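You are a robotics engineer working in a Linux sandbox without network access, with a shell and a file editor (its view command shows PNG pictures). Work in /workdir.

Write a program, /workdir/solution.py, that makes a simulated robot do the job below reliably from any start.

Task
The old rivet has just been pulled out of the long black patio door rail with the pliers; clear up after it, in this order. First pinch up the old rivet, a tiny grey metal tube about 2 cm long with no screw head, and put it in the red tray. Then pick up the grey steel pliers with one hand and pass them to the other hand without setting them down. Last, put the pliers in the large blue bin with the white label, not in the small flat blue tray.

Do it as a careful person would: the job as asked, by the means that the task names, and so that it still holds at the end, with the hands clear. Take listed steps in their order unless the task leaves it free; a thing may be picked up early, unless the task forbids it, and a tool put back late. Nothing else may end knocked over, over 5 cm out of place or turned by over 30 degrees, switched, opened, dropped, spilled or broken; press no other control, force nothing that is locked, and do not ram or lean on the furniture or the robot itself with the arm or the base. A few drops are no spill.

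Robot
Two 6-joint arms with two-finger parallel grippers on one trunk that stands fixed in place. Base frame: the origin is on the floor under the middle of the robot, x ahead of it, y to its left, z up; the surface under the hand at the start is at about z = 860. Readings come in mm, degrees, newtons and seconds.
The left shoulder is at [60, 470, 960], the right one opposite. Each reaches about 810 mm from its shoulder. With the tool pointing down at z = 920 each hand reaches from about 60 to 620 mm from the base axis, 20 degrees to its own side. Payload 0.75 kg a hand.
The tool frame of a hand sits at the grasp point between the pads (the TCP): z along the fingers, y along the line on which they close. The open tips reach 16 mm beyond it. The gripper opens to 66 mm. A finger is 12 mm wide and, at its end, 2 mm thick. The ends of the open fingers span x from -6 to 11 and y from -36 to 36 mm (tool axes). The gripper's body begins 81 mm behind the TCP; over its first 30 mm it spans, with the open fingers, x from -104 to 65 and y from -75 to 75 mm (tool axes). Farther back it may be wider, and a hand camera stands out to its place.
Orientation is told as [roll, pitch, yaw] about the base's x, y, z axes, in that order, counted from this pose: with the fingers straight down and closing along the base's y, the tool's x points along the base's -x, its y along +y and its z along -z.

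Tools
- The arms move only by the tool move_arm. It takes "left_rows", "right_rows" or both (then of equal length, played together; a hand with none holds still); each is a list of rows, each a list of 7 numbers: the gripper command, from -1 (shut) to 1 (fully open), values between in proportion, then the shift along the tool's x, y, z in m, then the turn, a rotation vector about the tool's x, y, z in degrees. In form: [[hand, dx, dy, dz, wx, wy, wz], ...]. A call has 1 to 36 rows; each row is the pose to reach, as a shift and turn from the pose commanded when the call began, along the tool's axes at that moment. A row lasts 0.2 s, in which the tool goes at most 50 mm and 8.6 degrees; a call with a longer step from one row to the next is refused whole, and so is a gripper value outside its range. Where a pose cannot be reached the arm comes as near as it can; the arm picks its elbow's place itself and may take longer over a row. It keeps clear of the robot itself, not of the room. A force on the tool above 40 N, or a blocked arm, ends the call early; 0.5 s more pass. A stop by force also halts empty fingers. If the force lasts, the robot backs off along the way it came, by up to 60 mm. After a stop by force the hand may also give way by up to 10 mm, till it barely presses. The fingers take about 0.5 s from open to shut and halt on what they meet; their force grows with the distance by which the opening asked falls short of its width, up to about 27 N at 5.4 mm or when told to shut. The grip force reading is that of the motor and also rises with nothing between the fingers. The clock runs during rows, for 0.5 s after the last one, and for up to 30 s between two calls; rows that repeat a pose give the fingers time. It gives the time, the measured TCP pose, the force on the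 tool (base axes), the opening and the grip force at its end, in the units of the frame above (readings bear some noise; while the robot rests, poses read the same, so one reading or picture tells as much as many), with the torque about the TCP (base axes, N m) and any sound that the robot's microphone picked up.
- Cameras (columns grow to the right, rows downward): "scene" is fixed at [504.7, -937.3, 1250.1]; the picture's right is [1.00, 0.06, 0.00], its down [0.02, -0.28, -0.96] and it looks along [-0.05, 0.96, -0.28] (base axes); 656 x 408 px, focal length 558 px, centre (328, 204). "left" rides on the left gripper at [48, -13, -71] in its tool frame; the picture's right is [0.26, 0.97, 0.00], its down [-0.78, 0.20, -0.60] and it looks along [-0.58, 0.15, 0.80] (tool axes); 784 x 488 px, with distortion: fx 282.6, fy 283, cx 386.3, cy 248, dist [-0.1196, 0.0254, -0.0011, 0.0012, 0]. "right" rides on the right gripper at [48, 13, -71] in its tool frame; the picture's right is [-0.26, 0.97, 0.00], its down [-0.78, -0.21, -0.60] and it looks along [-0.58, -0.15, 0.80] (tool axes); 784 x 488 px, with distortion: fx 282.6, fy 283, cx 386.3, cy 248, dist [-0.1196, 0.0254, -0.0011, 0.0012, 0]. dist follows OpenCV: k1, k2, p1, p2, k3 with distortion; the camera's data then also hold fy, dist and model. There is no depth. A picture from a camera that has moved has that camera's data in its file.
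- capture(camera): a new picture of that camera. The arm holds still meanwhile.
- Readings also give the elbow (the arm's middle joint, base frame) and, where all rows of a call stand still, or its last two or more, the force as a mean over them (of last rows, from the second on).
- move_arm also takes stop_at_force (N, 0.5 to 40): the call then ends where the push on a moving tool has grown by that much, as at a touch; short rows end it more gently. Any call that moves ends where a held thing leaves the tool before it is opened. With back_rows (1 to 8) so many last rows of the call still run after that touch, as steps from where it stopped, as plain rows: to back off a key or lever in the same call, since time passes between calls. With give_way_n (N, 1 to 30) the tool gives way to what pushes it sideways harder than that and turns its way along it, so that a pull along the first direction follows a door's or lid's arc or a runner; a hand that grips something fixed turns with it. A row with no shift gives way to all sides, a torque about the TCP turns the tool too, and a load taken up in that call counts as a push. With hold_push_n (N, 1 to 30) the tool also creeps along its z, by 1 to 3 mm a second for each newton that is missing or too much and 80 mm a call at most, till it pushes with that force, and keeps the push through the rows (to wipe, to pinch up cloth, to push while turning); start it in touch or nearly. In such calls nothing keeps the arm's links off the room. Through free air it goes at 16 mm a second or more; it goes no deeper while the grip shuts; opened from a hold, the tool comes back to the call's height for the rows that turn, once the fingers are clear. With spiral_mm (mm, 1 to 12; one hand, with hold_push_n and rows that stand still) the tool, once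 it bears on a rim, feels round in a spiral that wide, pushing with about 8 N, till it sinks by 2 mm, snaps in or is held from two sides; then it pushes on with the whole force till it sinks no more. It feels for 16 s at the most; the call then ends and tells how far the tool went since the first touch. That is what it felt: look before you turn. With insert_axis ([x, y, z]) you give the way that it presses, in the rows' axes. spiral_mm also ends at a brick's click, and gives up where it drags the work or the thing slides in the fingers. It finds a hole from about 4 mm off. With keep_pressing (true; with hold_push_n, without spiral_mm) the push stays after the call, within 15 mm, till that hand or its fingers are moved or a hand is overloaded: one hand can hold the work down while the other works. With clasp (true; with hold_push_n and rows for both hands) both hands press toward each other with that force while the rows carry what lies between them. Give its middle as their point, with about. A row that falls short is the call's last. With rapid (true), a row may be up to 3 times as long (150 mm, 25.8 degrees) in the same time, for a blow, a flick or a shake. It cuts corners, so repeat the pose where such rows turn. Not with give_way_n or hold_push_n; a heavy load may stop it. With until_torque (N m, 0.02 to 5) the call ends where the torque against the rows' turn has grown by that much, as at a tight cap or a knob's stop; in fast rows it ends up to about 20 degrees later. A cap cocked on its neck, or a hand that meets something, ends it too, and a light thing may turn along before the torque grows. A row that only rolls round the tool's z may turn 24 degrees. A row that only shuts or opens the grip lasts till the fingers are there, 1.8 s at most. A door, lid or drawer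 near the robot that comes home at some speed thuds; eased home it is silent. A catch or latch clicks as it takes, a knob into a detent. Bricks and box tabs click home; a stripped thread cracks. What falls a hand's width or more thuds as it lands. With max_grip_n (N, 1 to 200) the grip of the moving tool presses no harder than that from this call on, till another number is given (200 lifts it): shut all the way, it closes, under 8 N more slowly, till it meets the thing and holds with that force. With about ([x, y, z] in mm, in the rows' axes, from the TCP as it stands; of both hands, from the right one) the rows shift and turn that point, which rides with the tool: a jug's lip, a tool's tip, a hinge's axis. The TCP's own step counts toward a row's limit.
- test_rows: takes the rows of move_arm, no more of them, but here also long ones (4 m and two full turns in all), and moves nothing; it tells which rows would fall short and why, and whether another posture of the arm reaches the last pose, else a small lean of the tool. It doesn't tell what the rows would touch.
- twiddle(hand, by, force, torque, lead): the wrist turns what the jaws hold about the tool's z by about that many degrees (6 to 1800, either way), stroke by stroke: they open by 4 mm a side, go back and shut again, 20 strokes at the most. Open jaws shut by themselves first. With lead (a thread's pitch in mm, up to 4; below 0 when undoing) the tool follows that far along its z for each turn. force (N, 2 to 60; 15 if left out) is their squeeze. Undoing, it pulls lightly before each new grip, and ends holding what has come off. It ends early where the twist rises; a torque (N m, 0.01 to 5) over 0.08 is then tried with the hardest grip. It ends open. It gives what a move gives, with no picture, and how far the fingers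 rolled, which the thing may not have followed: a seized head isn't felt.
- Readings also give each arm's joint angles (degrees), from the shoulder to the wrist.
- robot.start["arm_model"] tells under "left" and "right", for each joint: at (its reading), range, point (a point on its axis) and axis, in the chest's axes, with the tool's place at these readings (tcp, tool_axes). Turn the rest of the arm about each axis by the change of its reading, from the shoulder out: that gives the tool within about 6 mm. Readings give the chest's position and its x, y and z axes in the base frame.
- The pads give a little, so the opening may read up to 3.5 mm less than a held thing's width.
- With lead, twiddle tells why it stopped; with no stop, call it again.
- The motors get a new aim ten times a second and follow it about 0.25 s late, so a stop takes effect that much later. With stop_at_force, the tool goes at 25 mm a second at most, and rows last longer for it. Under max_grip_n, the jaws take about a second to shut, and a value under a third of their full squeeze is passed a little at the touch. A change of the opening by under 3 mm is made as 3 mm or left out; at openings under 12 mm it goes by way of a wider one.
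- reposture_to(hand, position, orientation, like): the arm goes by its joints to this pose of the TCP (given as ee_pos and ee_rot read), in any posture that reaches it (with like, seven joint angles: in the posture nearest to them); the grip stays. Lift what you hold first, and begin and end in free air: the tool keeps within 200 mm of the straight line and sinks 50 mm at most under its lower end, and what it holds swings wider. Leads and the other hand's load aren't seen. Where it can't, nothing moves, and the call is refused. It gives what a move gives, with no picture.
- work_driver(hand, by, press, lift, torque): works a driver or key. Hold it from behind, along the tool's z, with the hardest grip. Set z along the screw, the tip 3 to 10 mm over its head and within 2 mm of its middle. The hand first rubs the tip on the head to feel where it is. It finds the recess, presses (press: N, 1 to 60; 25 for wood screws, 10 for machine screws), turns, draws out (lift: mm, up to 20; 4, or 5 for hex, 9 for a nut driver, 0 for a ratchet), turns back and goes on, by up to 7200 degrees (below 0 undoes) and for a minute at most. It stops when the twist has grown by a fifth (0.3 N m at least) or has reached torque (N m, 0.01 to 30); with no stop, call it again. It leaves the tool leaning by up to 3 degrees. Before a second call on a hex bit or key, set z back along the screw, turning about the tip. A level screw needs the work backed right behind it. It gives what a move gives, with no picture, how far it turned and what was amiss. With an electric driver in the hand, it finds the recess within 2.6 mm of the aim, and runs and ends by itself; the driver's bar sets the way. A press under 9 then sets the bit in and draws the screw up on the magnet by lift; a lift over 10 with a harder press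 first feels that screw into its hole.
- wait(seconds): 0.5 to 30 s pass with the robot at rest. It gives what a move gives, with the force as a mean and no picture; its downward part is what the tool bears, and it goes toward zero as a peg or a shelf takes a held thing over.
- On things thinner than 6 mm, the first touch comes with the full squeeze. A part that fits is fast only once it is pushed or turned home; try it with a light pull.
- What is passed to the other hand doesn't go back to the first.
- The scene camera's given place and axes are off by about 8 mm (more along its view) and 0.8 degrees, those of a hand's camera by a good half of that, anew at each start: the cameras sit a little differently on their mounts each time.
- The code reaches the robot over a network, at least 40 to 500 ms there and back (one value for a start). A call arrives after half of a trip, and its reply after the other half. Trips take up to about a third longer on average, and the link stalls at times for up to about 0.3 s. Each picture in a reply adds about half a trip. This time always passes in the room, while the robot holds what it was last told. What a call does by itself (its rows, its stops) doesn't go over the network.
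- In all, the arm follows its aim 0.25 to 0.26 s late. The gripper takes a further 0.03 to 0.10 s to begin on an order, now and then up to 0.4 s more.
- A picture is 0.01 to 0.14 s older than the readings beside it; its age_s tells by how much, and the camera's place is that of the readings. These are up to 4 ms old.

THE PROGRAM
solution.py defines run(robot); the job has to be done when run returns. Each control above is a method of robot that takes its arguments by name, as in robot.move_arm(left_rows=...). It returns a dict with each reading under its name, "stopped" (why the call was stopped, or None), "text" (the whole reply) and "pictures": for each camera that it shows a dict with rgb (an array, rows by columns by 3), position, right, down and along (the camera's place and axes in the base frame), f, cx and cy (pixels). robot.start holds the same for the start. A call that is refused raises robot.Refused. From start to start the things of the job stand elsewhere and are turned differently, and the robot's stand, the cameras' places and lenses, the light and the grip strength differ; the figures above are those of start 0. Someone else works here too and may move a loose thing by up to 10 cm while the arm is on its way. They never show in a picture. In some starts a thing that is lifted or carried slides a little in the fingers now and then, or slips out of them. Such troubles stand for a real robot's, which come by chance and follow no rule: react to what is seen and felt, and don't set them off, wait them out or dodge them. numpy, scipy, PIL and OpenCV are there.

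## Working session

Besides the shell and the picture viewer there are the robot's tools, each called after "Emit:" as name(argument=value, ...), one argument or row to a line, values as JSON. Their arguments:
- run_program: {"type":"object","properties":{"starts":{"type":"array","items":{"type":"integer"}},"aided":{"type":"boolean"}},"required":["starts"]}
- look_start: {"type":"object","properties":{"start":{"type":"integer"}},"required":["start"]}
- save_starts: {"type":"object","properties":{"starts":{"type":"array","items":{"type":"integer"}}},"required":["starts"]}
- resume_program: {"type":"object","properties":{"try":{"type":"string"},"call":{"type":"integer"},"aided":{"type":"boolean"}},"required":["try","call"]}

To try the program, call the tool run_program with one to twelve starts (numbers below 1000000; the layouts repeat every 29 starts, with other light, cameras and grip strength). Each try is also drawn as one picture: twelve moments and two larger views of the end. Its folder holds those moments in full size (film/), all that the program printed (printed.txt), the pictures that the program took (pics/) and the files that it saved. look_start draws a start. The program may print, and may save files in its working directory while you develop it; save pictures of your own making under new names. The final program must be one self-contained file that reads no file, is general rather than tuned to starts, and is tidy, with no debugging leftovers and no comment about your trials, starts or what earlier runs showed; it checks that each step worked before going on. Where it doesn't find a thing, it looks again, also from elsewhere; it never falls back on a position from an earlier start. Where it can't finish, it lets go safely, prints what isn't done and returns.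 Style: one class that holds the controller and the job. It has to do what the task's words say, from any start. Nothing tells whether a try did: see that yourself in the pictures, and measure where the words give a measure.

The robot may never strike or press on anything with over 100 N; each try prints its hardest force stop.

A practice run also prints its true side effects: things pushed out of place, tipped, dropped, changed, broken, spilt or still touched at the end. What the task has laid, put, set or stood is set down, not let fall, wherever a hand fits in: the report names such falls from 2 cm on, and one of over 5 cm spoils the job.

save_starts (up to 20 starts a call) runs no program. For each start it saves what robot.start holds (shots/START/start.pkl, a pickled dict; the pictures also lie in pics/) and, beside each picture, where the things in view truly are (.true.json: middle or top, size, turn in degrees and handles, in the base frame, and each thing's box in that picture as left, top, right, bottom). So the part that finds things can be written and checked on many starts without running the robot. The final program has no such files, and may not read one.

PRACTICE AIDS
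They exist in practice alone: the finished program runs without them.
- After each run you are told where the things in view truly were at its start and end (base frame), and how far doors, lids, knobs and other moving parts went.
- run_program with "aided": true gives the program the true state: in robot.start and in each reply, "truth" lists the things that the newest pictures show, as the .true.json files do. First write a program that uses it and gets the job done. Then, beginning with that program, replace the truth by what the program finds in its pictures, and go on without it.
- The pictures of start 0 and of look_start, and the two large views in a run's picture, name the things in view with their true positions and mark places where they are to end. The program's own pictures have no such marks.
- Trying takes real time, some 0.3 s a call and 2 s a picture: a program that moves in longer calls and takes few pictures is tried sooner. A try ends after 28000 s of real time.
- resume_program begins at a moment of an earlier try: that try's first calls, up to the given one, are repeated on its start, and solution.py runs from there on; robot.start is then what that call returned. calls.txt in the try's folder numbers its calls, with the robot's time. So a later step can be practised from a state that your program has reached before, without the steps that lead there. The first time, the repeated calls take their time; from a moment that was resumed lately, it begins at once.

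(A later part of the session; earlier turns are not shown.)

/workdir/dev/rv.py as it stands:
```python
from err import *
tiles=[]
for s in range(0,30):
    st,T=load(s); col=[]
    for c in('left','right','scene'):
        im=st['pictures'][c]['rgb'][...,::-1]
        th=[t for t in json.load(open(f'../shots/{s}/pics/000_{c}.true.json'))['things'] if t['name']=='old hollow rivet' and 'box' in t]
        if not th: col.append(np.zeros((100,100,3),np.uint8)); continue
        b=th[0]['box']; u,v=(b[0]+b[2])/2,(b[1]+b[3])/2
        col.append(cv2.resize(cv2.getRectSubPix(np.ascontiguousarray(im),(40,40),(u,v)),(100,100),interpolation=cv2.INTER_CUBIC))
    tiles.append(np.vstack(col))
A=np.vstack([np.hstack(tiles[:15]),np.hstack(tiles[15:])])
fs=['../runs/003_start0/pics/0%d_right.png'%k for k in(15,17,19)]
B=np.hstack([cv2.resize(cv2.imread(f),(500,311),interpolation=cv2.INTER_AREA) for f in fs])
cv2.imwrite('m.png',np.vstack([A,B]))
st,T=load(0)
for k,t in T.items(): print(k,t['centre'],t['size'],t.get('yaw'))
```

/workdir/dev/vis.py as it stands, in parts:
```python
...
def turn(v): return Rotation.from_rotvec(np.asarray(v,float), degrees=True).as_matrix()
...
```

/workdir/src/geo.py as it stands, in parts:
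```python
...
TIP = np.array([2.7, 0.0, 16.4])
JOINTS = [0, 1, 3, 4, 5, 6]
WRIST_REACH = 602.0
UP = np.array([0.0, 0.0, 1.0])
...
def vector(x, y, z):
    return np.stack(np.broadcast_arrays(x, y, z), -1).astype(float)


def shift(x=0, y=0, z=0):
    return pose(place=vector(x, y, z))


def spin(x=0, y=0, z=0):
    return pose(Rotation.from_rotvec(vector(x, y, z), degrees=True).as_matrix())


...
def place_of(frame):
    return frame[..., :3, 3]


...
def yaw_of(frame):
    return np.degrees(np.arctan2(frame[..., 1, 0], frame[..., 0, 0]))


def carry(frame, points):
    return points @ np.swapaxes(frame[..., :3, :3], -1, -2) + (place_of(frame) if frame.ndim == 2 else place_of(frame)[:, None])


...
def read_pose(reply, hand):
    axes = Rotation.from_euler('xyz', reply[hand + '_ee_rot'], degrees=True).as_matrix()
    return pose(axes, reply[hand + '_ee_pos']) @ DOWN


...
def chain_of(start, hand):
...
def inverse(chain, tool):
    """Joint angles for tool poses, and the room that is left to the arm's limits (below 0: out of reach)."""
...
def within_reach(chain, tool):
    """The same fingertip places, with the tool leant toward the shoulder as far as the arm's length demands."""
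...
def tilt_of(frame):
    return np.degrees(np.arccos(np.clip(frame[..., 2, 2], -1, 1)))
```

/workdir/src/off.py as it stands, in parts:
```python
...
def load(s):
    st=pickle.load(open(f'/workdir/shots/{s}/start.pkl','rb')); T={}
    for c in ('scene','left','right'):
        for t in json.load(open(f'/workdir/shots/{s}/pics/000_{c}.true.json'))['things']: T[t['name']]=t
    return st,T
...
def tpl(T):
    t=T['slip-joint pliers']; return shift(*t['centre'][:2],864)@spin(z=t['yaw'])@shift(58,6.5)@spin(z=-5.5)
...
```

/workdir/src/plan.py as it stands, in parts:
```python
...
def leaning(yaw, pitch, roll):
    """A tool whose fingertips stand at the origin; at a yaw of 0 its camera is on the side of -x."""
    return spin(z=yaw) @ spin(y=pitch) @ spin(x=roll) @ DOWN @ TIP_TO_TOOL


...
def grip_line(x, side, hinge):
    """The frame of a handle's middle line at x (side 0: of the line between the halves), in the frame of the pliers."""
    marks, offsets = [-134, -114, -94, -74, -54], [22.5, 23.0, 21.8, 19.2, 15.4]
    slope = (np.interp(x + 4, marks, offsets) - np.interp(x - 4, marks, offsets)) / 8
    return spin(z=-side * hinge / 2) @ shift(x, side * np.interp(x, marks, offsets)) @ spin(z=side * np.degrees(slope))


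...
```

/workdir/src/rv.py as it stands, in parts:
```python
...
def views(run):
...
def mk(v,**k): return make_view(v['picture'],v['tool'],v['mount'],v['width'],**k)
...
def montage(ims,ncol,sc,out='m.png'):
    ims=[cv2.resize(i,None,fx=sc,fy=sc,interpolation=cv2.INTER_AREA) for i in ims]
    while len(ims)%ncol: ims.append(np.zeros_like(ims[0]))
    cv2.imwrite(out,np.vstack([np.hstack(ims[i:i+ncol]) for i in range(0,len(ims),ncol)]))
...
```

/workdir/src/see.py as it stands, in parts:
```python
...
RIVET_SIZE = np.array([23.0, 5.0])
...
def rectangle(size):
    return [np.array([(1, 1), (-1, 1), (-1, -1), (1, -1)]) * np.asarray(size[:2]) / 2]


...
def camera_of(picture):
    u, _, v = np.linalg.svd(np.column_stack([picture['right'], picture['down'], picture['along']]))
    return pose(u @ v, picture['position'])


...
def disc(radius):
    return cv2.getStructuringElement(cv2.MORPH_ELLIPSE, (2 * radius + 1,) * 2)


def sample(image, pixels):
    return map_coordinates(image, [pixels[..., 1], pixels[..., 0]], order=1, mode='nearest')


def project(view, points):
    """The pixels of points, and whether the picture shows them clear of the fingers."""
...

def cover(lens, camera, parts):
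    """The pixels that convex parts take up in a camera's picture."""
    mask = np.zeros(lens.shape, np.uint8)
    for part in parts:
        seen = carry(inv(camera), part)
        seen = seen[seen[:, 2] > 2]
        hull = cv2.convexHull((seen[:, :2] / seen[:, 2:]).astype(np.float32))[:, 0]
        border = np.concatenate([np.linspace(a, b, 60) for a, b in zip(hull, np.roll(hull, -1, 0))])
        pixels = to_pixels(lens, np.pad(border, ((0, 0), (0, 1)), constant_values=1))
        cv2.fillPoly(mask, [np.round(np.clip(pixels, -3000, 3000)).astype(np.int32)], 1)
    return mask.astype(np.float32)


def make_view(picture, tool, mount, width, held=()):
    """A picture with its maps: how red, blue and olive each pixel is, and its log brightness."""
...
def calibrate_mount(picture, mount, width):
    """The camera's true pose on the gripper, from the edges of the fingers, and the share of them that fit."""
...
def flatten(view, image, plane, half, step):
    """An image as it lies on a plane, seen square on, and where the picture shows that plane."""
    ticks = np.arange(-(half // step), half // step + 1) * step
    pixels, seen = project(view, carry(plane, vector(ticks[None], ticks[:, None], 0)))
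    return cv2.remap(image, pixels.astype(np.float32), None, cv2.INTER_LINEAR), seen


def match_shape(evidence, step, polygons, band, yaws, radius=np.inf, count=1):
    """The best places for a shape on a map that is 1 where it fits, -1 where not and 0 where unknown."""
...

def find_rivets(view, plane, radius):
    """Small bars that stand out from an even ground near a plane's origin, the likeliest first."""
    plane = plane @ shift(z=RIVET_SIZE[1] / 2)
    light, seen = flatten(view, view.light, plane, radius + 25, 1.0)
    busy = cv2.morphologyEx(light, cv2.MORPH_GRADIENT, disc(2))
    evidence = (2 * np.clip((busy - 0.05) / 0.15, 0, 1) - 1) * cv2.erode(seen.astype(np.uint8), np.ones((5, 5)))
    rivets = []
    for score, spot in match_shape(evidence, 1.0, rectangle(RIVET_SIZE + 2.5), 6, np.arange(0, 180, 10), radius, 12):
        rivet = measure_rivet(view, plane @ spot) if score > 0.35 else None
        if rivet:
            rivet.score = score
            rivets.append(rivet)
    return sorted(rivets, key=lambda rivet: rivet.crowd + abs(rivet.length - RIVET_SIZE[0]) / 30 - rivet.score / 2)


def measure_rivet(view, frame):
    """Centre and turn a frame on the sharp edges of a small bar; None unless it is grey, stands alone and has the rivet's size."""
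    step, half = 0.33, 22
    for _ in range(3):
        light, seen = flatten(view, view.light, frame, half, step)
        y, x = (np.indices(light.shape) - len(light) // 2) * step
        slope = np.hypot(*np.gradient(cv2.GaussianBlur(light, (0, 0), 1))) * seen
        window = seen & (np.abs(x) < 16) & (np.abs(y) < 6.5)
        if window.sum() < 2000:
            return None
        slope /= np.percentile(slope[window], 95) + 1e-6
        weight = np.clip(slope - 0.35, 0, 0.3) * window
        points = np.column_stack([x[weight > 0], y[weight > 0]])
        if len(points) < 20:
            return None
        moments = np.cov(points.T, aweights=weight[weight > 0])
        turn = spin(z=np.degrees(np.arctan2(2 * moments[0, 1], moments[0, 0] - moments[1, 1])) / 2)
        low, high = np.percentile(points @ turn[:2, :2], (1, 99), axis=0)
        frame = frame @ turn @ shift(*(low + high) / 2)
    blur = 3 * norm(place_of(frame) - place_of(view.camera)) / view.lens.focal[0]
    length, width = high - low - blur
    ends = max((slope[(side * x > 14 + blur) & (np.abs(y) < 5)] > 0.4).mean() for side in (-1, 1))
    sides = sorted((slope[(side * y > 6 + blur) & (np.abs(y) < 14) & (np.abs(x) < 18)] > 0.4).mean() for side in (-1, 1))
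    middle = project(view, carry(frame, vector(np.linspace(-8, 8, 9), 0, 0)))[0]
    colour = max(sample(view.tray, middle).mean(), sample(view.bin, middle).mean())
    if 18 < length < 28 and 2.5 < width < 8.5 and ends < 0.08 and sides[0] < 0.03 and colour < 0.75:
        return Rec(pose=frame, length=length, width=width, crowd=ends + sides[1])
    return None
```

View /workdir/src/m.png

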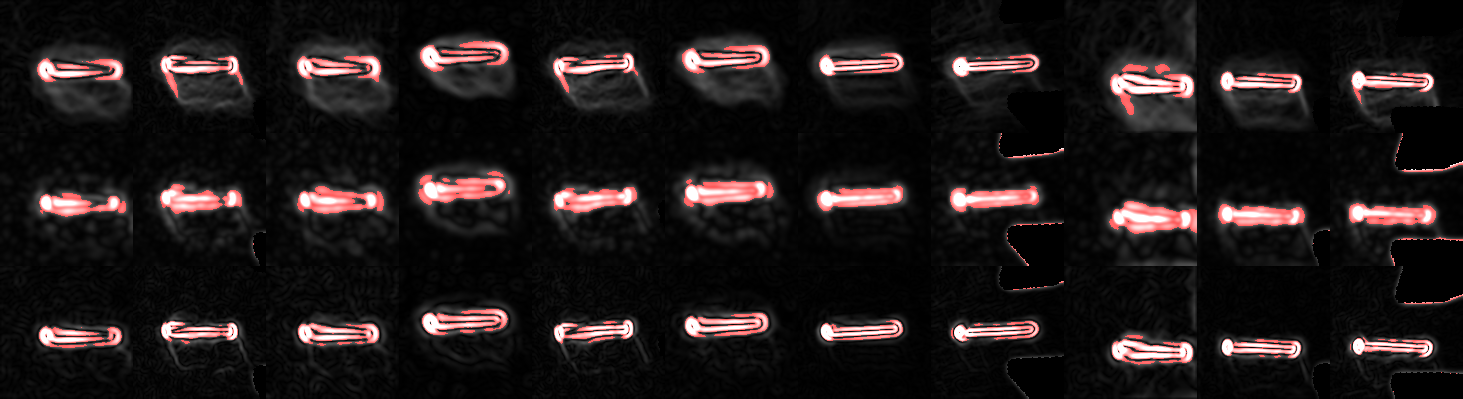

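```bash
cd /workdir/src; python3 - <<'E'
s=open('see.py').read()
s=s.replace("""    step, half = 0.33, 22
    for _ in range(3):
        light, seen = flatten(view, view.light, frame, half, step)
        y, x = (np.indices(light.shape) - len(light) // 2) * step
        slope = np.hypot(*np.gradient(cv2.GaussianBlur(light, (0, 0), 1))) * seen
""","""    step, half, pixel = 0.33, 22, norm(place_of(frame) - place_of(view.camera)) / view.lens.focal[0]
    for _ in range(3):
        light, seen = flatten(view, view.light, frame, half, step)
        y, x = (np.indices(light.shape) - len(light) // 2) * step
        fine = cv2.GaussianBlur(light, (0, 0), 1) - cv2.GaussianBlur(light, (0, 0), (1 + 0.8 * pixel) / step)
        slope = np.hypot(*np.gradient(fine)) * cv2.erode(seen.astype(np.uint8), disc(5))
""")
s=s.replace("""    blur = 3 * norm(place_of(frame) - place_of(view.camera)) / view.lens.focal[0]
""","""    blur = 3 * pixel
""")
open('see.py','w').write(s)
E
cat > t14.py <<'E'
from rv import *
from off import load
from multiprocessing import Pool
def one(a):
    out=[]
    if isinstance(a,str):
        for v in views(a):
            if v.get('truth') is None: continue
            c=np.array(v['truth']['old hollow rivet']['centre']); view=mk(v,held=v.get('held',()))
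            aim=carry(view.camera,np.array([0,0,1.]))-place_of(view.camera)
            if aim[2]>-0.3: continue
            t=carry(v['tool'],TIP); sp=shift(t[0],t[1],860)
            rs=find_rivets(view,sp,260); sh=project(view,c[None])[1][0] and abs(c[2]-862)<2 and norm(c[:2]-t[:2])<230
            if rs or sh: out.append(f"{a} {v['name']} shown={sh} d={norm(c-place_of(view.camera)):.0f} "+' '.join(f"[{norm(place_of(r.pose)-c):.0f} s{r.score:.2f} {r.length:.1f}x{r.width:.1f} c{r.crowd:.2f}]" for r in rs))
    else:
        st,T=load(a); c=np.array(T['old hollow rivet']['centre'])
        for h in('right','left'):
            p=st['pictures'][h]; tool=read_pose(st,h); nom=inv(tool)@camera_of(p); m,q=calibrate_mount(p,nom,st[h+'_grip_width'])
            view=make_view(p,tool,m,st[h+'_grip_width']); sh=project(view,c[None])[1][0]
            rs=find_rivets(view,shift(450,0,860),260)
            out.append(f"{a} {h} shown={sh} d={norm(c-place_of(view.camera)):.0f} "+' '.join(f"[{norm(place_of(r.pose)-c):.0f} s{r.score:.2f} {r.length:.1f}x{r.width:.1f} c{r.crowd:.2f}]" for r in rs))
    return out
if __name__=='__main__':
    cv2.setNumThreads(1)
    with Pool(4) as P:
        for o in P.map(one,sys.argv[1:] or ['009_start7','009_start19','009_start17','009_start0']+list(range(0,29))): print('\n'.join(o))
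E
nproc; time python3 t14.py | cut -c1-170
```

```text
2multiprocessing.pool.RemoteTraceback: 
"""
Traceback (most recent call last):
  File "/workdir/src/t14.py", line 16, in one
    st,T=load(a); c=np.array(T['old hollow rivet']['centre'])
                             ~^^^^^^^^^^^^^^^^^^^^
KeyError: 'old hollow rivet'
"""

The above exception was the direct cause of the following exception:

Traceback (most recent call last):
  File "/workdir/src/t14.py", line 26, in <module>
    for o in P.map(one,sys.argv[1:] or ['009_start7','009_start19','009_start17','009_start0']+list(range(0,29))): print('\n'.join(o))
             ~~~~~^^^^^^^^^^^^^^^^^^^^^^^^^^^^^^^^^^^^^^^^^^^^^^^^^^^^^^^^^^^^^^^^^^^^^^^^^^^^^^^^^^^^^^^^^^^^^^^
KeyError: 'old hollow rivet'

real	1m24.341s
user	2m4.039s
sys	0m4.635s
```

```bash
cd /workdir/src; sed -i "s/c=np.array(T\['old hollow rivet'\]\['centre'\])/c=np.array(T.get('old hollow rivet',{'centre':[0,0,0.]})['centre'])/; s/Pool(4)/Pool(2)/; s/P.map(/P.imap(/" t14.py; time python3 t14.py | cut -c1-170
```

```text
009_start7 004_right shown=True d=258 [8 s0.60 23.6x3.8 c0.00]
009_start7 010_right shown=True d=141 [3 s0.53 23.1x5.0 c0.00]
009_start7 014_right shown=True d=244 [5 s0.63 23.1x4.0 c0.00]
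009_start7 018_right shown=True d=143 [3 s0.54 23.0x6.5 c0.00]
009_start7 022_right shown=True d=246 [2 s0.61 22.8x4.3 c0.00]
009_start7 028_right shown=True d=140 [2 s0.53 23.2x4.6 c0.00]
009_start7 032_right shown=True d=247 [3 s0.61 22.8x4.0 c0.00]
009_start7 036_right shown=True d=141 [2 s0.55 23.3x4.0 c0.00]
009_start7 040_right shown=True d=108 [3 s0.53 24.3x6.5 c0.00]
009_start7 044_right shown=True d=248 [3 s0.61 22.8x4.0 c0.00]
009_start7 048_right shown=True d=142 [4 s0.54 23.0x8.2 c0.00]
009_start7 052_right shown=True d=246 [3 s0.59 22.8x4.3 c0.00]
009_start7 056_right shown=True d=140 [2 s0.52 22.9x4.5 c0.00]
009_start7 060_right shown=True d=108 [3 s0.51 24.6x6.1 c0.00]
009_start7 064_right shown=True d=247 [3 s0.61 22.5x4.6 c0.00]
009_start7 069_right shown=True d=141 [2 s0.52 23.3x4.6 c0.00]
009_start7 073_right shown=True d=247 [3 s0.61 22.8x4.0 c0.00]
009_start7 077_right shown=True d=143 [4 s0.54 23.0x8.1 c0.00]
009_start7 080_right shown=True d=243 [3 s0.59 22.7x4.4 c0.00]
009_start7 084_right shown=True d=140 [4 s0.53 22.9x7.8 c0.00]
009_start7 088_right shown=True d=249 [3 s0.61 22.8x4.3 c0.00]
009_start7 091_right shown=True d=140 [4 s0.53 22.9x8.4 c0.00]
009_start19 004_right shown=True d=265 [2 s0.53 24.2x4.4 c0.00]
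009_start19 012_right shown=True d=148 [2 s0.55 23.9x4.6 c0.00]
009_start19 016_right shown=True d=244 [1 s0.61 23.8x4.0 c0.00]
009_start19 023_right shown=True d=142 [1 s0.55 23.9x4.5 c0.00]
009_start19 027_right shown=True d=251 [2 s0.57 23.7x3.9 c0.00]
009_start19 035_right shown=True d=139 [1 s0.53 23.6x4.5 c0.00]
009_start19 039_right shown=True d=109 
009_start19 043_right shown=True d=246 [3 s0.60 23.8x4.0 c0.00]
009_start19 047_right shown=True d=140 [1 s0.53 23.9x4.5 c0.00]
009_start19 054_right shown=True d=106 [1 s0.57 24.6x6.2 c0.00]
009_start19 058_right shown=True d=251 [4 s0.61 23.8x4.0 c0.00]
009_start19 062_right shown=True d=140 [1 s0.54 23.9x4.5 c0.00]
009_start19 065_right shown=True d=107 [2 s0.57 24.4x6.4 c0.05]
009_start19 069_right shown=True d=251 [4 s0.58 23.8x4.0 c0.00]
009_start19 073_right shown=True d=143 [1 s0.54 22.9x4.1 c0.00]
009_start19 077_right shown=True d=256 [4 s0.57 23.7x3.9 c0.00]
009_start19 082_right shown=True d=142 [1 s0.54 23.9x4.5 c0.00]
009_start19 085_right shown=True d=108 
009_start19 089_right shown=True d=247 [3 s0.62 23.8x4.0 c0.00]
009_start19 094_right shown=True d=140 [1 s0.54 23.9x4.1 c0.00]
009_start19 098_right shown=True d=249 [3 s0.57 23.8x4.0 c0.00]
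009_start19 104_right shown=True d=143 [1 s0.56 24.2x4.4 c0.00]
009_start19 108_right shown=True d=109 [2 s0.56 23.7x6.1 c0.06]
009_start19 112_right shown=True d=245 [4 s0.60 23.8x4.0 c0.00]
009_start19 118_right shown=True d=142 [1 s0.54 23.9x4.1 c0.00]
009_start17 000_left shown=True d=382 [17 s0.55 21.7x4.3 c0.00]
009_start17 000_right shown=True d=369 
009_start17 009_right shown=True d=143 [2 s0.71 24.6x3.8 c0.00]
009_start17 012_right shown=True d=113 [2 s0.63 26.5x4.1 c0.00]
009_start17 033_right shown=False d=244 [4 s0.75 23.1x4.0 c0.00]
009_start17 041_right shown=False d=274 [5 s0.69 22.8x5.0 c0.00]
009_start17 045_left shown=False d=340 [32 s0.64 22.1x8.1 c0.00]
009_start17 049_right shown=False d=303 [13 s0.83 22.1x3.9 c0.00]
009_start17 052_right shown=False d=303 [16 s0.58 24.8x5.8 c0.05]
009_start17 071_right shown=False d=204 [177 s0.49 27.9x8.0 c0.00]
009_start17 094_right shown=False d=248 [160 s0.51 22.3x5.5 c0.00] [331 s0.51 23.6x7.9 c0.11]
009_start17 113_right shown=False d=191 [341 s0.55 22.7x7.8 c0.02]
009_start17 116_right shown=False d=149 [346 s0.53 23.0x4.5 c0.00]
009_start17 155_right shown=False d=238 [123 s0.61 27.6x8.5 c0.27]
009_start17 163_right shown=False d=254 [87 s0.49 21.2x7.0 c0.01]
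009_start17 291_right shown=False d=300 [113 s0.48 20.0x7.0 c0.03]
009_start0 000_left shown=True d=361 [240 s0.71 26.8x7.3 c0.19]
009_start0 000_right shown=True d=430 
009_start0 004_right shown=True d=252 [12 s0.64 23.0x3.2 c0.00]
009_start0 008_right shown=True d=149 [7 s0.63 23.5x3.7 c0.00]
009_start0 013_right shown=True d=111 [7 s0.61 24.6x4.1 c0.00]
009_start0 035_right shown=False d=241 [8 s0.59 21.8x4.7 c0.00]
009_start0 051_right shown=False d=303 [8 s0.57 25.4x6.9 c0.00]
009_start0 053_right shown=False d=277 [12 s0.55 25.3x8.5 c0.09]
009_start0 072_left shown=False d=467 [15 s0.63 22.8x5.0 c0.03]
0 right shown=True d=430 
0 left shown=True d=361 [240 s0.70 26.8x7.4 c0.20]
1 right shown=True d=367 [11 s0.56 22.2x4.5 c0.00]
1 left shown=True d=363 [22 s0.59 21.7x3.5 c0.00]
2 right shown=False d=358 
2 left shown=True d=350 [238 s0.62 27.2x7.8 c0.08]
3 right shown=True d=408 
3 left shown=False d=354 
4 right shown=True d=363 
4 left shown=True d=386 
5 right shown=True d=366 
5 left shown=False d=352 
6 right shown=True d=343 
6 left shown=True d=359 
7 right shown=False d=358 
7 left shown=False d=380 
8 right shown=True d=418 
8 left shown=True d=366 
9 right shown=True d=394 [294 s0.58 21.7x3.1 c0.00]
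9 left shown=False d=647 
10 right shown=True d=371 [261 s0.59 24.2x3.1 c0.02]
10 left shown=True d=350 
11 right shown=False d=361 
11 left shown=True d=349 
12 right shown=False d=1245 
12 left shown=False d=1202 
13 right shown=False d=1224 
13 left shown=False d=1195 
14 right shown=False d=365 
14 left shown=True d=369 
15 right shown=True d=394 
15 left shown=True d=352 
16 right shown=False d=377 [282 s0.54 25.5x5.3 c0.10]
16 left shown=False d=387 
17 right shown=True d=369 
17 left shown=True d=382 
18 right shown=True d=369 
18 left shown=True d=353 
19 right shown=False d=382 
19 left shown=False d=382 
20 right shown=True d=368 [17 s0.75 21.9x3.4 c0.00]
20 left shown=True d=363 
21 right shown=True d=374 [33 s0.71 21.3x4.8 c0.00]
21 left shown=True d=356 
22 right shown=True d=365 [8 s0.59 21.9x5.4 c0.00]
22 left shown=True d=365 [22 s0.59 22.5x3.4 c0.00]
23 right shown=False d=362 
23 left shown=True d=394 
24 right shown=True d=364 [22 s0.56 21.1x4.2 c0.00] [352 s0.54 23.7x6.9 c0.05]
24 left shown=True d=358 [5 s0.64 22.6x4.1 c0.00]
25 right shown=True d=436 
25 left shown=False d=665 
26 right shown=True d=383 [6 s0.56 22.7x3.8 c0.00]
26 left shown=True d=350 
27 right shown=False d=368 
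27 left shown=True d=353 
28 right shown=True d=362 [306 s0.56 24.9x5.2 c0.07]
28 left shown=True d=360 
real	1m3.288s
user	2m0.090s
sys	0m3.106s
```

```bash
cd /workdir/src; python3 - <<'E'
s=open('see.py').read()
s=s.replace("""        low, high = np.percentile(points @ turn[:2, :2], (1, 99), axis=0)
""","""        along, across = (points @ turn[:2, :2]).T
        low, high = np.column_stack([np.percentile(along, (1, 99)), np.percentile(across, (3, 97))])
""").replace("weight = np.clip(slope - 0.35, 0, 0.3) * window","weight = np.clip(slope - 0.4, 0, 0.3) * window").replace("2.5 < width < 8.5","1.8 < width < 7.5")
open('see.py','w').write(s)
E
cat > t15.py <<'E'
from rv import *
from off import load
ims=[]
def crop(view,rgb,f,txt):
    ch=[flatten(view,rgb[...,k].astype(np.float32),f,40,0.4)[0] for k in (2,1,0)]
    im=np.clip(np.dstack(ch),0,255).astype(np.uint8).copy(); cv2.putText(im,txt,(2,14),0,0.4,(0,0,255),1); ims.append(im)
for a,h in ((0,'left'),(2,'left'),(9,'right'),(10,'right'),(16,'right'),(24,'right'),(28,'right')):
    st,T=load(a); p=st['pictures'][h]; tool=read_pose(st,h); nom=inv(tool)@camera_of(p); m,q=calibrate_mount(p,nom,st[h+'_grip_width'])
    view=make_view(p,tool,m,st[h+'_grip_width'])
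    for r in find_rivets(view,shift(450,0,860),260): crop(view,p['rgb'],r.pose,f"{a} {place_of(r.pose)[:2].round()} {r.length:.0f}x{r.width:.1f}")
for run,names in (('009_start17',('071','094','113','116','155','163','291','033','041')),('009_start19',('039','085','065')),('009_start7',('048','091'))):
  for v in views(run):
    if v['name'][:3] in names:
        view=mk(v,held=v.get('held',())); t=carry(v['tool'],TIP); rs=find_rivets(view,shift(t[0],t[1],860),260)
        for r in rs: crop(view,v['picture']['rgb'],r.pose,f"{v['name'][:3]} {place_of(r.pose)[:2].round()} {r.length:.0f}x{r.width:.1f}")
        if not rs and '19' in run: crop(view,v['picture']['rgb'],shift(*v['truth']['old hollow rivet']['centre']),'miss')
montage(ims,7,1)
print([ (k,t['centre'],t['size']) for k,t in load(0)[1].items()])
E
python3 t15.py
```

```text
Traceback (most recent call last):
  File "/workdir/src/t15.py", line 18, in <module>
    print([ (k,t['centre'],t['size']) for k,t in load(0)[1].items()])
                           ~^^^^^^^^
KeyError: 'size'
```

View /workdir/src/m.png

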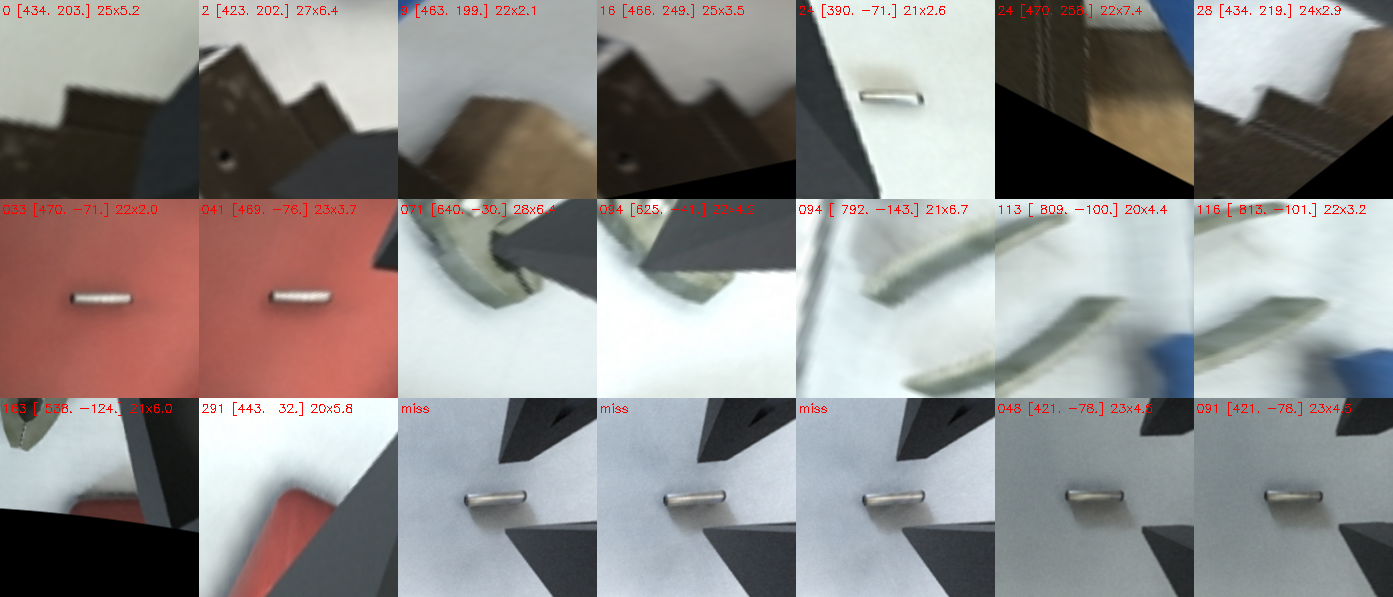

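```bash
cd /workdir/src; cat > t11.py <<'E'
from rv import *
src=open('see.py').read().replace("    if 18 < length < 28","    print('   ',place_of(frame),'L %.1f W %.1f ends %.2f sides %.2f %.2f col %.2f'%(length,width,ends,*sides,colour))\n    if 18 < length < 28").replace("        rivet = measure_rivet","        print('  score %.2f'%score,place_of(plane@spot)) if score>0.2 else 0\n        rivet = measure_rivet")
G={}; exec(src,G)
for run in ('009_start19',):
    V=views(run)
    for v in V:
      if v['name'][:3] in ('039','085','065'):
        t=v['truth']['old hollow rivet']['centre']; print(run,v['name'],t,'tip',carry(v['tool'],TIP))
        G['find_rivets'](mk(v),shift(t[0],t[1],860),45)
E
python3 t11.py
```

```text
009_start19 039_right [420.0, -30.0, 862.0] tip [419.8 -26.6 879.4]
  score 0.57 [411.  -23.  862.5]
    [417.1 -28.5 862.5] L 20.5 W 6.4 ends 0.23 sides 0.00 0.00 col 0.00
  score 0.31 [432.  -25.  862.5]
  score 0.23 [430.  -46.  862.5]
009_start19 065_right [420.0, -30.0, 862.0] tip [420.2 -27.3 877.5]
  score 0.56 [411.  -23.  862.5]
    [418.9 -28.9 862.5] L 24.2 W 5.1 ends 0.08 sides 0.00 0.00 col 0.00
  score 0.31 [432.  -25.  862.5]
  score 0.24 [421.  -53.  862.5]
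009_start19 085_right [420.0, -30.0, 862.0] tip [419.9 -27.6 878.3]
  score 0.56 [411.  -23.  862.5]
    [418.5 -28.6 862.5] L 23.3 W 5.7 ends 0.14 sides 0.00 0.00 col 0.00
  score 0.32 [432.  -25.  862.5]
  score 0.24 [421.  -54.  862.5]
```

```bash
cd /workdir/src; python3 - <<'E'
s=open('see.py').read()
a=s.index("def find_rivets"); 
s=s[:a]+'''def fine_edges(view, plane, half, step):
    """How sharp the edges on a plane are, with soft shadows left out, and where the picture shows that plane."""
    light, seen = flatten(view, view.light, plane, half, step)
    narrow, wide = 0.33 / step, (1 + 0.8 * pixel_size(view, plane)) / step
    fine = cv2.GaussianBlur(light, (0, 0), narrow) - cv2.GaussianBlur(light, (0, 0), wide)
    seen = cv2.erode(seen.astype(np.uint8), disc(round(wide))) > 0
    return np.hypot(*np.gradient(fine)) * wide * seen, seen


def find_rivets(view, plane, radius):
    """Small bars that stand out from an even ground near a plane's origin, the likeliest first."""
    plane = plane @ shift(z=RIVET_SIZE[1] / 2)
    slope, seen = fine_edges(view, plane, radius + 25, 1.0)
    slope = cv2.morphologyEx(slope, cv2.MORPH_CLOSE, disc(2))
    evidence = (2 * np.clip(slope / (0.015 + 6 * np.median(slope[seen] if seen.any() else 1)), 0, 1) - 1) * seen
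    rivets = []
    for score, spot in match_shape(evidence, 1.0, rectangle(RIVET_SIZE + 1.5), 6, np.arange(0, 180, 10), radius, 12):
        rivet = measure_rivet(view, plane @ spot) if score > 0.3 else None
        if rivet:
            rivet.score = score
            rivets.append(rivet)
    return sorted(rivets, key=lambda rivet: rivet.crowd + abs(rivet.length - RIVET_SIZE[0]) / 30 - rivet.score / 2)


def measure_rivet(view, frame):
    """Centre and turn a frame on the sharp edges of a small bar; None unless it is grey, stands alone and has the rivet's size."""
    step, half = 0.33, 22
    for _ in range(4):
        slope, seen = fine_edges(view, frame, half, step)
        y, x = (np.indices(slope.shape) - len(slope) // 2) * step
        window = seen & (np.abs(x) < 16) & (np.abs(y) < 6.5)
        if window.sum() < 2000:
            return None
        slope /= np.percentile(slope[window], 95) + 1e-6
        weight = np.clip(slope - 0.4, 0, 0.3) * window
        points = np.column_stack([x[weight > 0], y[weight > 0]])
        if len(points) < 20:
            return None
        moments = np.cov(points.T, aweights=weight[weight > 0])
        turn = spin(z=np.degrees(np.arctan2(2 * moments[0, 1], moments[0, 0] - moments[1, 1])) / 2)
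        along, across = (points @ turn[:2, :2]).T
        low, high = np.column_stack([np.percentile(along, (1, 99)), np.percentile(across, (3, 97))])
        frame = frame @ turn @ shift(*(low + high) / 2)
    blur = 3 * pixel_size(view, frame)
    length, width = high - low - blur
    ends = max((slope[(side * x > 14 + blur) & (np.abs(y) < 5)] > 0.4).mean() for side in (-1, 1))
    sides = sorted((slope[(side * y > 6 + blur) & (np.abs(y) < 14) & (np.abs(x) < 18)] > 0.4).mean() for side in (-1, 1))
    middle = project(view, carry(frame, vector(np.linspace(-8, 8, 9), 0, 0)))[0]
    colour = max(sample(view.tray, middle).mean(), sample(view.bin, middle).mean())
    light = flatten(view, view.light, frame, half, step)[0]
    core = np.percentile(light[(np.abs(x) < 9) & (np.abs(y) < 2)], 90)
    flanks = [light[(np.abs(x) < 9) & (np.abs(side * y - 4 - blur / 3) < 0.5)].mean() for side in (-1, 1)]
    if 18 < length < 28 and 1.5 < width < 7.5 and ends < 0.08 and sides[0] < 0.03 and colour < 0.75:
        return Rec(pose=frame, length=length, width=width, crowd=ends + sides[1], shine=core - max(flanks), uneven=np.ptp(flanks))
    return None
'''
s=s.replace('''def cover(lens''','''def pixel_size(view, frame):
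    return norm(place_of(frame) - place_of(view.camera)) / view.lens.focal[0]


def cover(lens''')
open('see.py','w').write(s)
t=open('t14.py').read().replace("c{r.crowd:.2f}]","c{r.crowd:.2f} sh{r.shine:.2f} u{r.uneven:.2f}]"); open('t14.py','w').write(t)
E
time python3 t14.py > t14.out; grep -v "start7\|start19" t14.out | grep "\[\|True d=[12]" | cut -c1-190; grep "start7\|start19" t14.out | awk 'NR%3==0 || !/\[/'
```

```text
009_start17 000_left shown=True d=382 [18 s0.65 21.7x3.3 c0.00 sh-0.08 u0.12]
009_start17 000_right shown=True d=369 [11 s0.70 22.8x2.6 c0.00 sh-0.02 u0.07]
009_start17 009_right shown=True d=143 [2 s0.67 24.5x3.4 c0.00 sh0.17 u0.03]
009_start17 012_right shown=True d=113 [2 s0.59 25.9x3.4 c0.00 sh0.11 u0.15]
009_start17 033_right shown=False d=244 [4 s0.55 22.4x2.0 c0.00 sh0.60 u0.08]
009_start17 041_right shown=False d=274 [6 s0.56 22.8x3.7 c0.00 sh0.55 u0.13]
009_start17 045_left shown=False d=340 [32 s0.56 21.4x7.3 c0.00 sh0.40 u0.36]
009_start17 049_right shown=False d=303 [12 s0.62 21.7x2.0 c0.00 sh0.56 u0.06]
009_start17 058_right shown=False d=235 [312 s0.48 20.9x7.3 c0.02 sh-0.20 u0.39]
009_start17 071_right shown=False d=204 [177 s0.50 27.9x6.4 c0.00 sh-0.37 u0.42] [289 s0.45 26.1x3.7 c0.13 sh-0.22 u0.42]
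009_start17 094_right shown=False d=248 [161 s0.54 21.1x3.4 c0.00 sh-0.07 u0.51]
009_start17 113_right shown=False d=191 [343 s0.52 18.3x4.4 c0.06 sh-0.12 u0.55]
009_start17 116_right shown=False d=149 [347 s0.59 22.3x3.2 c0.00 sh-0.07 u0.58]
009_start17 163_right shown=False d=254 [87 s0.45 20.8x5.9 c0.01 sh-0.48 u0.89]
009_start17 216_left shown=False d=228 [436 s0.41 25.9x6.4 c0.12 sh0.00 u0.34]
009_start17 286_right shown=False d=411 [599 s0.35 26.7x6.8 c0.16 sh-0.03 u0.27]
009_start17 310_left shown=False d=288 [267 s0.46 24.7x6.6 c0.15 sh-0.21 u0.52]
009_start17 314_left shown=False d=294 [255 s0.47 26.0x7.3 c0.29 sh-0.27 u0.51]
009_start17 324_left shown=False d=244 [224 s0.46 22.0x6.9 c0.08 sh-0.12 u0.58]
009_start17 329_left shown=False d=220 [244 s0.45 25.2x5.7 c0.10 sh-0.16 u0.55]
009_start17 336_left shown=False d=223 [202 s0.43 22.9x3.5 c0.00 sh0.68 u0.85]
009_start17 475_right shown=False d=202 [380 s0.53 19.6x1.8 c0.00 sh0.05 u0.46]
009_start17 499_right shown=False d=448 [447 s0.32 26.1x2.6 c0.00 sh-0.02 u0.01]
009_start0 000_left shown=True d=361 [12 s0.72 22.0x3.5 c0.00 sh0.03 u0.20] [20 s0.51 26.1x4.6 c0.01 sh-0.26 u0.72]
009_start0 000_right shown=True d=430 [12 s0.59 22.8x2.0 c0.00 sh0.13 u0.03]
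009_start0 004_right shown=True d=252 [12 s0.66 23.0x2.6 c0.00 sh0.20 u0.11]
009_start0 008_right shown=True d=149 [7 s0.64 23.5x3.0 c0.00 sh0.09 u0.29]
009_start0 013_right shown=True d=111 [7 s0.57 24.6x3.5 c0.00 sh0.10 u0.33]
009_start0 035_right shown=False d=241 [8 s0.47 21.5x4.0 c0.00 sh0.68 u0.22]
009_start0 051_right shown=False d=303 [8 s0.48 25.1x5.6 c0.00 sh0.49 u0.42]
009_start0 072_left shown=False d=467 [15 s0.45 21.5x1.7 c0.02 sh-0.29 u0.14] [148 s0.43 20.3x6.7 c0.14 sh-0.21 u0.59]
009_start0 105_left shown=False d=339 [509 s0.61 27.0x1.9 c0.04 sh-0.08 u0.84]
0 right shown=True d=430 [12 s0.60 22.8x2.0 c0.00 sh0.13 u0.03] [144 s0.40 26.3x6.3 c0.51 sh-0.18 u0.50]
0 left shown=True d=361 [12 s0.68 22.0x3.5 c0.00 sh0.04 u0.19] [20 s0.54 26.1x4.6 c0.01 sh-0.26 u0.72]
1 right shown=True d=367 [11 s0.64 21.9x2.8 c0.00 sh0.08 u0.12]
1 left shown=True d=363 [23 s0.66 21.3x3.2 c0.00 sh-0.02 u0.24]
3 right shown=True d=408 [6 s0.64 22.4x1.6 c0.00 sh0.06 u0.05] [281 s0.40 24.6x2.8 c0.02 sh-0.61 u1.46]
4 left shown=True d=386 [17 s0.63 22.3x2.9 c0.00 sh-0.04 u0.17]
6 right shown=True d=343 [239 s0.39 22.8x6.5 c0.34 sh0.03 u0.36]
6 left shown=True d=359 [16 s0.66 22.9x2.4 c0.00 sh0.01 u0.19]
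7 left shown=False d=380 [110 s0.48 26.2x6.9 c0.24 sh0.09 u0.75]
8 left shown=True d=366 [6 s0.69 22.5x2.7 c0.00 sh-0.04 u0.14]
9 right shown=True d=394 [10 s0.65 22.2x3.4 c0.00 sh-0.01 u0.11] [293 s0.48 24.1x2.8 c0.00 sh-0.15 u0.86]
9 left shown=False d=647 [170 s0.42 23.5x5.2 c0.22 sh-0.09 u1.02]
10 right shown=True d=371 [32 s0.55 21.2x3.1 c0.00 sh0.07 u0.12]
10 left shown=True d=350 [9 s0.59 19.2x2.9 c0.00 sh-0.04 u0.22]
15 right shown=True d=394 [18 s0.57 22.5x3.0 c0.00 sh0.10 u0.08]
17 right shown=True d=369 [11 s0.60 23.1x2.6 c0.00 sh-0.03 u0.07]
17 left shown=True d=382 [18 s0.64 21.7x3.3 c0.00 sh-0.08 u0.12]
18 right shown=True d=369 [9 s0.64 22.8x2.0 c0.00 sh0.18 u0.11] [284 s0.41 24.8x4.2 c0.07 sh-0.03 u1.12]
20 right shown=True d=368 [17 s0.63 21.6x2.8 c0.00 sh0.06 u0.07]
21 right shown=True d=374 [33 s0.62 20.6x3.5 c0.00 sh0.07 u0.10]
21 left shown=True d=356 [20 s0.68 21.4x3.6 c0.00 sh-0.04 u0.21] [313 s0.49 25.4x2.6 c0.05 sh-0.65 u0.68]
22 right shown=True d=365 [8 s0.60 21.9x2.7 c0.00 sh0.16 u0.09]
22 left shown=True d=365 [22 s0.67 22.5x2.1 c0.00 sh0.06 u0.21] [285 s0.48 26.5x6.1 c0.06 sh-0.33 u0.70]
23 left shown=True d=394 [6 s0.63 18.6x3.1 c0.00 sh-0.03 u0.16]
24 right shown=True d=364 [22 s0.62 20.4x2.6 c0.00 sh-0.00 u0.10]
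24 left shown=True d=358 [5 s0.69 22.6x3.5 c0.00 sh-0.09 u0.24] [318 s0.52 25.9x4.1 c0.00 sh-0.40 u0.66]
25 right shown=True d=436 [16 s0.64 20.5x2.7 c0.00 sh0.14 u0.01]
26 right shown=True d=383 [5 s0.63 22.3x1.9 c0.00 sh0.07 u0.12]
26 left shown=True d=350 [222 s0.42 25.9x6.3 c0.09 sh0.01 u1.25]
28 right shown=True d=362 [11 s0.59 22.8x3.4 c0.00 sh0.01 u0.11]
28 left shown=True d=360 [17 s0.64 22.8x3.4 c0.00 sh-0.05 u0.25]
009_start7 014_right shown=True d=244 [5 s0.68 23.1x3.0 c0.00 sh0.11 u0.16]
009_start7 028_right shown=True d=140 [2 s0.60 22.9x3.5 c0.00 sh0.18 u0.36] [153 s0.34 22.1x2.4 c0.07 sh0.35 u0.37]
009_start7 040_right shown=True d=108 [2 s0.53 23.4x5.5 c0.00 sh0.21 u0.41]
009_start7 052_right shown=True d=246 [3 s0.65 22.5x2.7 c0.00 sh0.11 u0.20]
009_start7 064_right shown=True d=247 [3 s0.71 22.5x3.3 c0.00 sh0.13 u0.17]
009_start7 077_right shown=True d=143 [2 s0.63 22.9x3.1 c0.00 sh0.19 u0.35]
009_start7 088_right shown=True d=249 [3 s0.67 22.7x3.6 c0.00 sh0.13 u0.17]
009_start19 012_right shown=True d=148 [2 s0.64 23.8x3.7 c0.00 sh0.15 u0.32]
009_start19 027_right shown=True d=251 [2 s0.69 23.7x3.3 c0.00 sh0.05 u0.14]
009_start19 043_right shown=True d=246 [3 s0.70 23.8x3.3 c0.00 sh0.06 u0.15]
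009_start19 058_right shown=True d=251 [4 s0.68 23.4x3.3 c0.00 sh0.03 u0.15]
009_start19 069_right shown=True d=251 [4 s0.67 23.8x3.3 c0.00 sh0.04 u0.14]
009_start19 082_right shown=True d=142 [1 s0.63 24.2x3.4 c0.00 sh0.12 u0.34]
009_start19 094_right shown=True d=140 [1 s0.63 23.9x3.2 c0.00 sh0.13 u0.32]
009_start19 108_right shown=True d=109 [2 s0.58 24.6x4.8 c0.00 sh0.14 u0.40]
real	1m12.867s
user	2m19.001s
sys	0m3.151s
```

```bash
cd /workdir/src; python3 - <<'E'
s=open('see.py').read()
s=s.replace("if score > 0.3 else None","if score > 0.42 else None")
s=s.replace("""    if 18 < length < 28 and 1.5 < width < 7.5 and ends < 0.08 and sides[0] < 0.03 and colour < 0.75:
        return Rec(pose=frame, length=length, width=width, crowd=ends + sides[1], shine=core - max(flanks), uneven=np.ptp(flanks))
""","""    alone = ends < 0.08 and sides[0] < 0.03 and np.ptp(flanks) < min(0.6, 0.4 + core - max(flanks))
    if alone and 18 < length < 28 and 1 < width < 7.5 and colour < 0.75:
        return Rec(pose=frame, length=length, width=width, crowd=ends + sides[1])
""")
open('see.py','w').write(s)
t=open('t14.py').read().replace(" sh{r.shine:.2f} u{r.uneven:.2f}]","]"); open('t14.py','w').write(t)
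E
sed -i 's/WRIST_REACH = 602.0/WRIST_REACH = 596.0/' geo.py
cat > t16.py <<'E'
from off import *
from ctl import *
for s in range(29):
    st,T=load(s)
    if 'slip-joint pliers' not in T: print(s,'none'); continue
    P=tpl(T); ch=chain_of(st,'right'); out=f'{s:2d} c{place_of(P@shift(-58))[:2]} yaw{yaw_of(P):5.0f}'
    way=place_of(P@shift(-76))-ch.shoulder; rel=(yaw_of(P)-np.degrees(np.arctan2(way[1],way[0]))+180)%360-180
    out+=f' rel{rel:5.0f} |'
    for x in (-76,-100,-135,10):
        best=None
        for side in ((-1,1) if x<0 else (0,)):
            L=P@grip_line(x,side,11); d=norm((place_of(L)-ch.shoulder)[:2])
            t=within_reach(ch,(shift(z=-4)@L@leaning(0,0,0))[None])[0]; z=L[:3,:3].T@t[:3,2]
            r=(d,180-tilt_of(t),np.degrees(np.arcsin(z[1])),inverse(ch,t)[1])
            best=r if best is None or r<best else best
        out+=f' d{best[0]:.0f} lean{best[1]:3.0f} roll{abs(best[2]):3.0f} |'
    print(out)
E
python3 t16.py
```

```text
 0 c[ 612.9 -305.7] yaw -170 rel  173 | d590 lean  1 roll  0 | d613 lean  7 roll  1 | d647 lean 16 roll  2 | d509 lean  0 roll  0 |
 1 c[ 668.1 -267.8] yaw  -94 rel -113 | d622 lean 10 roll 10 | d628 lean 11 roll 11 | d641 lean 14 roll 13 | d619 lean  9 roll  8 |
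 2 c[ 593.9 -188.2] yaw   63 rel   36 | d576 lean  0 roll  0 | d553 lean  0 roll  0 | d523 lean  0 roll  0 | d661 lean 21 roll 10 |
 3 c[ 692.9 -311.7] yaw  108 rel   96 | d627 lean 11 roll 11 | d625 lean 11 roll 11 | d628 lean 11 roll 11 | d651 lean 17 roll 17 |
 4 c[ 666.9 -171.9] yaw  134 rel  109 | d656 lean 19 roll 18 | d659 lean 19 roll 19 | d669 lean 22 roll 21 | d659 lean 19 roll 19 |
 5 c[ 589.2 -182.5] yaw   98 rel   71 | d572 lean  0 roll  0 | d559 lean  0 roll  0 | d546 lean  0 roll  0 | d630 lean 12 roll 11 |
 6 c[ 576.3 -219. ] yaw   71 rel   47 | d544 lean  0 roll  0 | d524 lean  0 roll  0 | d498 lean  0 roll  0 | d624 lean 11 roll  7 |
 7 c[ 617.4 -345. ] yaw    4 rel   -9 | d552 lean  0 roll  0 | d528 lean  0 roll  0 | d493 lean  0 roll  0 | d639 lean 15 roll  2 |
 8 c[ 707.7 -192.5] yaw -167 rel  171 | d716 lean 35 roll 12 | d739 lean 42 roll 10 | d773 lean 55 roll  9 | d638 lean 13 roll  2 |
 9 c[ 670.9 -224.7] yaw -102 rel -126 | d646 lean 16 roll 15 | d657 lean 18 roll 16 | d676 lean 24 roll 19 | d623 lean 10 roll  8 |
10 c[ 678.9 -271.7] yaw -102 rel -122 | d636 lean 13 roll 12 | d645 lean 15 roll 14 | d662 lean 20 roll 17 | d619 lean  9 roll  8 |
11 c[ 621.6 -150.6] yaw  160 rel  131 | d636 lean 13 roll 12 | d649 lean 16 roll 13 | d671 lean 22 roll 16 | d605 lean  5 roll  4 |
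12 c[ 687.2 -356.1] yaw  176 rel  167 | d647 lean 16 roll  7 | d669 lean 22 roll  7 | d703 lean 31 roll  7 | d572 lean  0 roll  0 |
13 c[ 661.9 -333.9] yaw  126 rel  115 | d600 lean  4 roll  4 | d606 lean  5 roll  5 | d620 lean  9 roll  8 | d593 lean  2 roll  2 |
14 c[ 661.4 -381.3] yaw  136 rel  129 | d597 lean  3 roll  3 | d609 lean  6 roll  5 | d631 lean 12 roll  9 | d568 lean  0 roll  0 |
15 c[ 627.  -247.2] yaw  -40 rel  -62 | d578 lean  0 roll  0 | d563 lean  0 roll  0 | d544 lean  0 roll  0 | d645 lean 16 roll 13 |
16 c[ 717.6 -275.5] yaw  124 rel  109 | d666 lean 21 roll 21 | d669 lean 22 roll 22 | d680 lean 25 roll 23 | d668 lean 22 roll 21 |
17 c[ 671.3 -112.3] yaw  129 rel  101 | d685 lean 26 roll 26 | d685 lean 26 roll 26 | d690 lean 28 roll 27 | d701 lean 31 roll 31 |
18 c[ 595.  -262.1] yaw    6 rel  -16 | d552 lean  0 roll  0 | d528 lean  0 roll  0 | d493 lean  0 roll  0 | d640 lean 15 roll  4 |
19 c[ 701.  -102.5] yaw -154 rel  176 | d753 lean 47 roll 12 | d777 lean 56 roll  9 | d811 lean 82 roll  6 | d671 lean 22 roll  2 |
20 c[ 577.5 -264. ] yaw  168 rel  148 | d556 lean  0 roll  0 | d575 lean  0 roll  0 | d604 lean  4 roll  2 | d501 lean  0 roll  0 |
21 c[ 711.1 -282.8] yaw -118 rel -135 | d670 lean 22 roll 18 | d684 lean 26 roll 20 | d707 lean 32 roll 22 | d633 lean 12 roll  9 |
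22 c[ 567.7 -381.3] yaw  107 rel   99 | d491 lean  0 roll  0 | d491 lean  0 roll  0 | d495 lean  0 roll  0 | d512 lean  0 roll  0 |
23 c[ 669.8 -216. ] yaw  180 rel  157 | d666 lean 21 roll 11 | d686 lean 26 roll 12 | d718 lean 35 roll 13 | d599 lean  3 roll  1 |
24 c[ 615. -323.] yaw -160 rel -174 | d588 lean  0 roll  0 | d611 lean  6 roll  1 | d646 lean 15 roll  2 | d507 lean  0 roll  0 |
25 c[ 577.5 -232.5] yaw  138 rel  114 | d552 lean  0 roll  0 | d558 lean  0 roll  0 | d572 lean  0 roll  0 | d547 lean  0 roll  0 |
26 c[ 704.3 -240.2] yaw -114 rel -135 | d677 lean 24 roll 20 | d691 lean 28 roll 21 | d715 lean 34 roll 23 | d639 lean 14 roll 10 |
27 c[ 636.6 -158.2] yaw  116 rel   90 | d629 lean 12 roll 11 | d624 lean 10 roll 10 | d622 lean 10 roll 10 | d661 lean 20 roll 20 |
28 c[ 672.5 -373.8] yaw -172 rel  179 | d636 lean 13 roll  3 | d659 lean 19 roll  2 | d694 lean 28 roll  2 | d552 lean  0 roll  0 |
```

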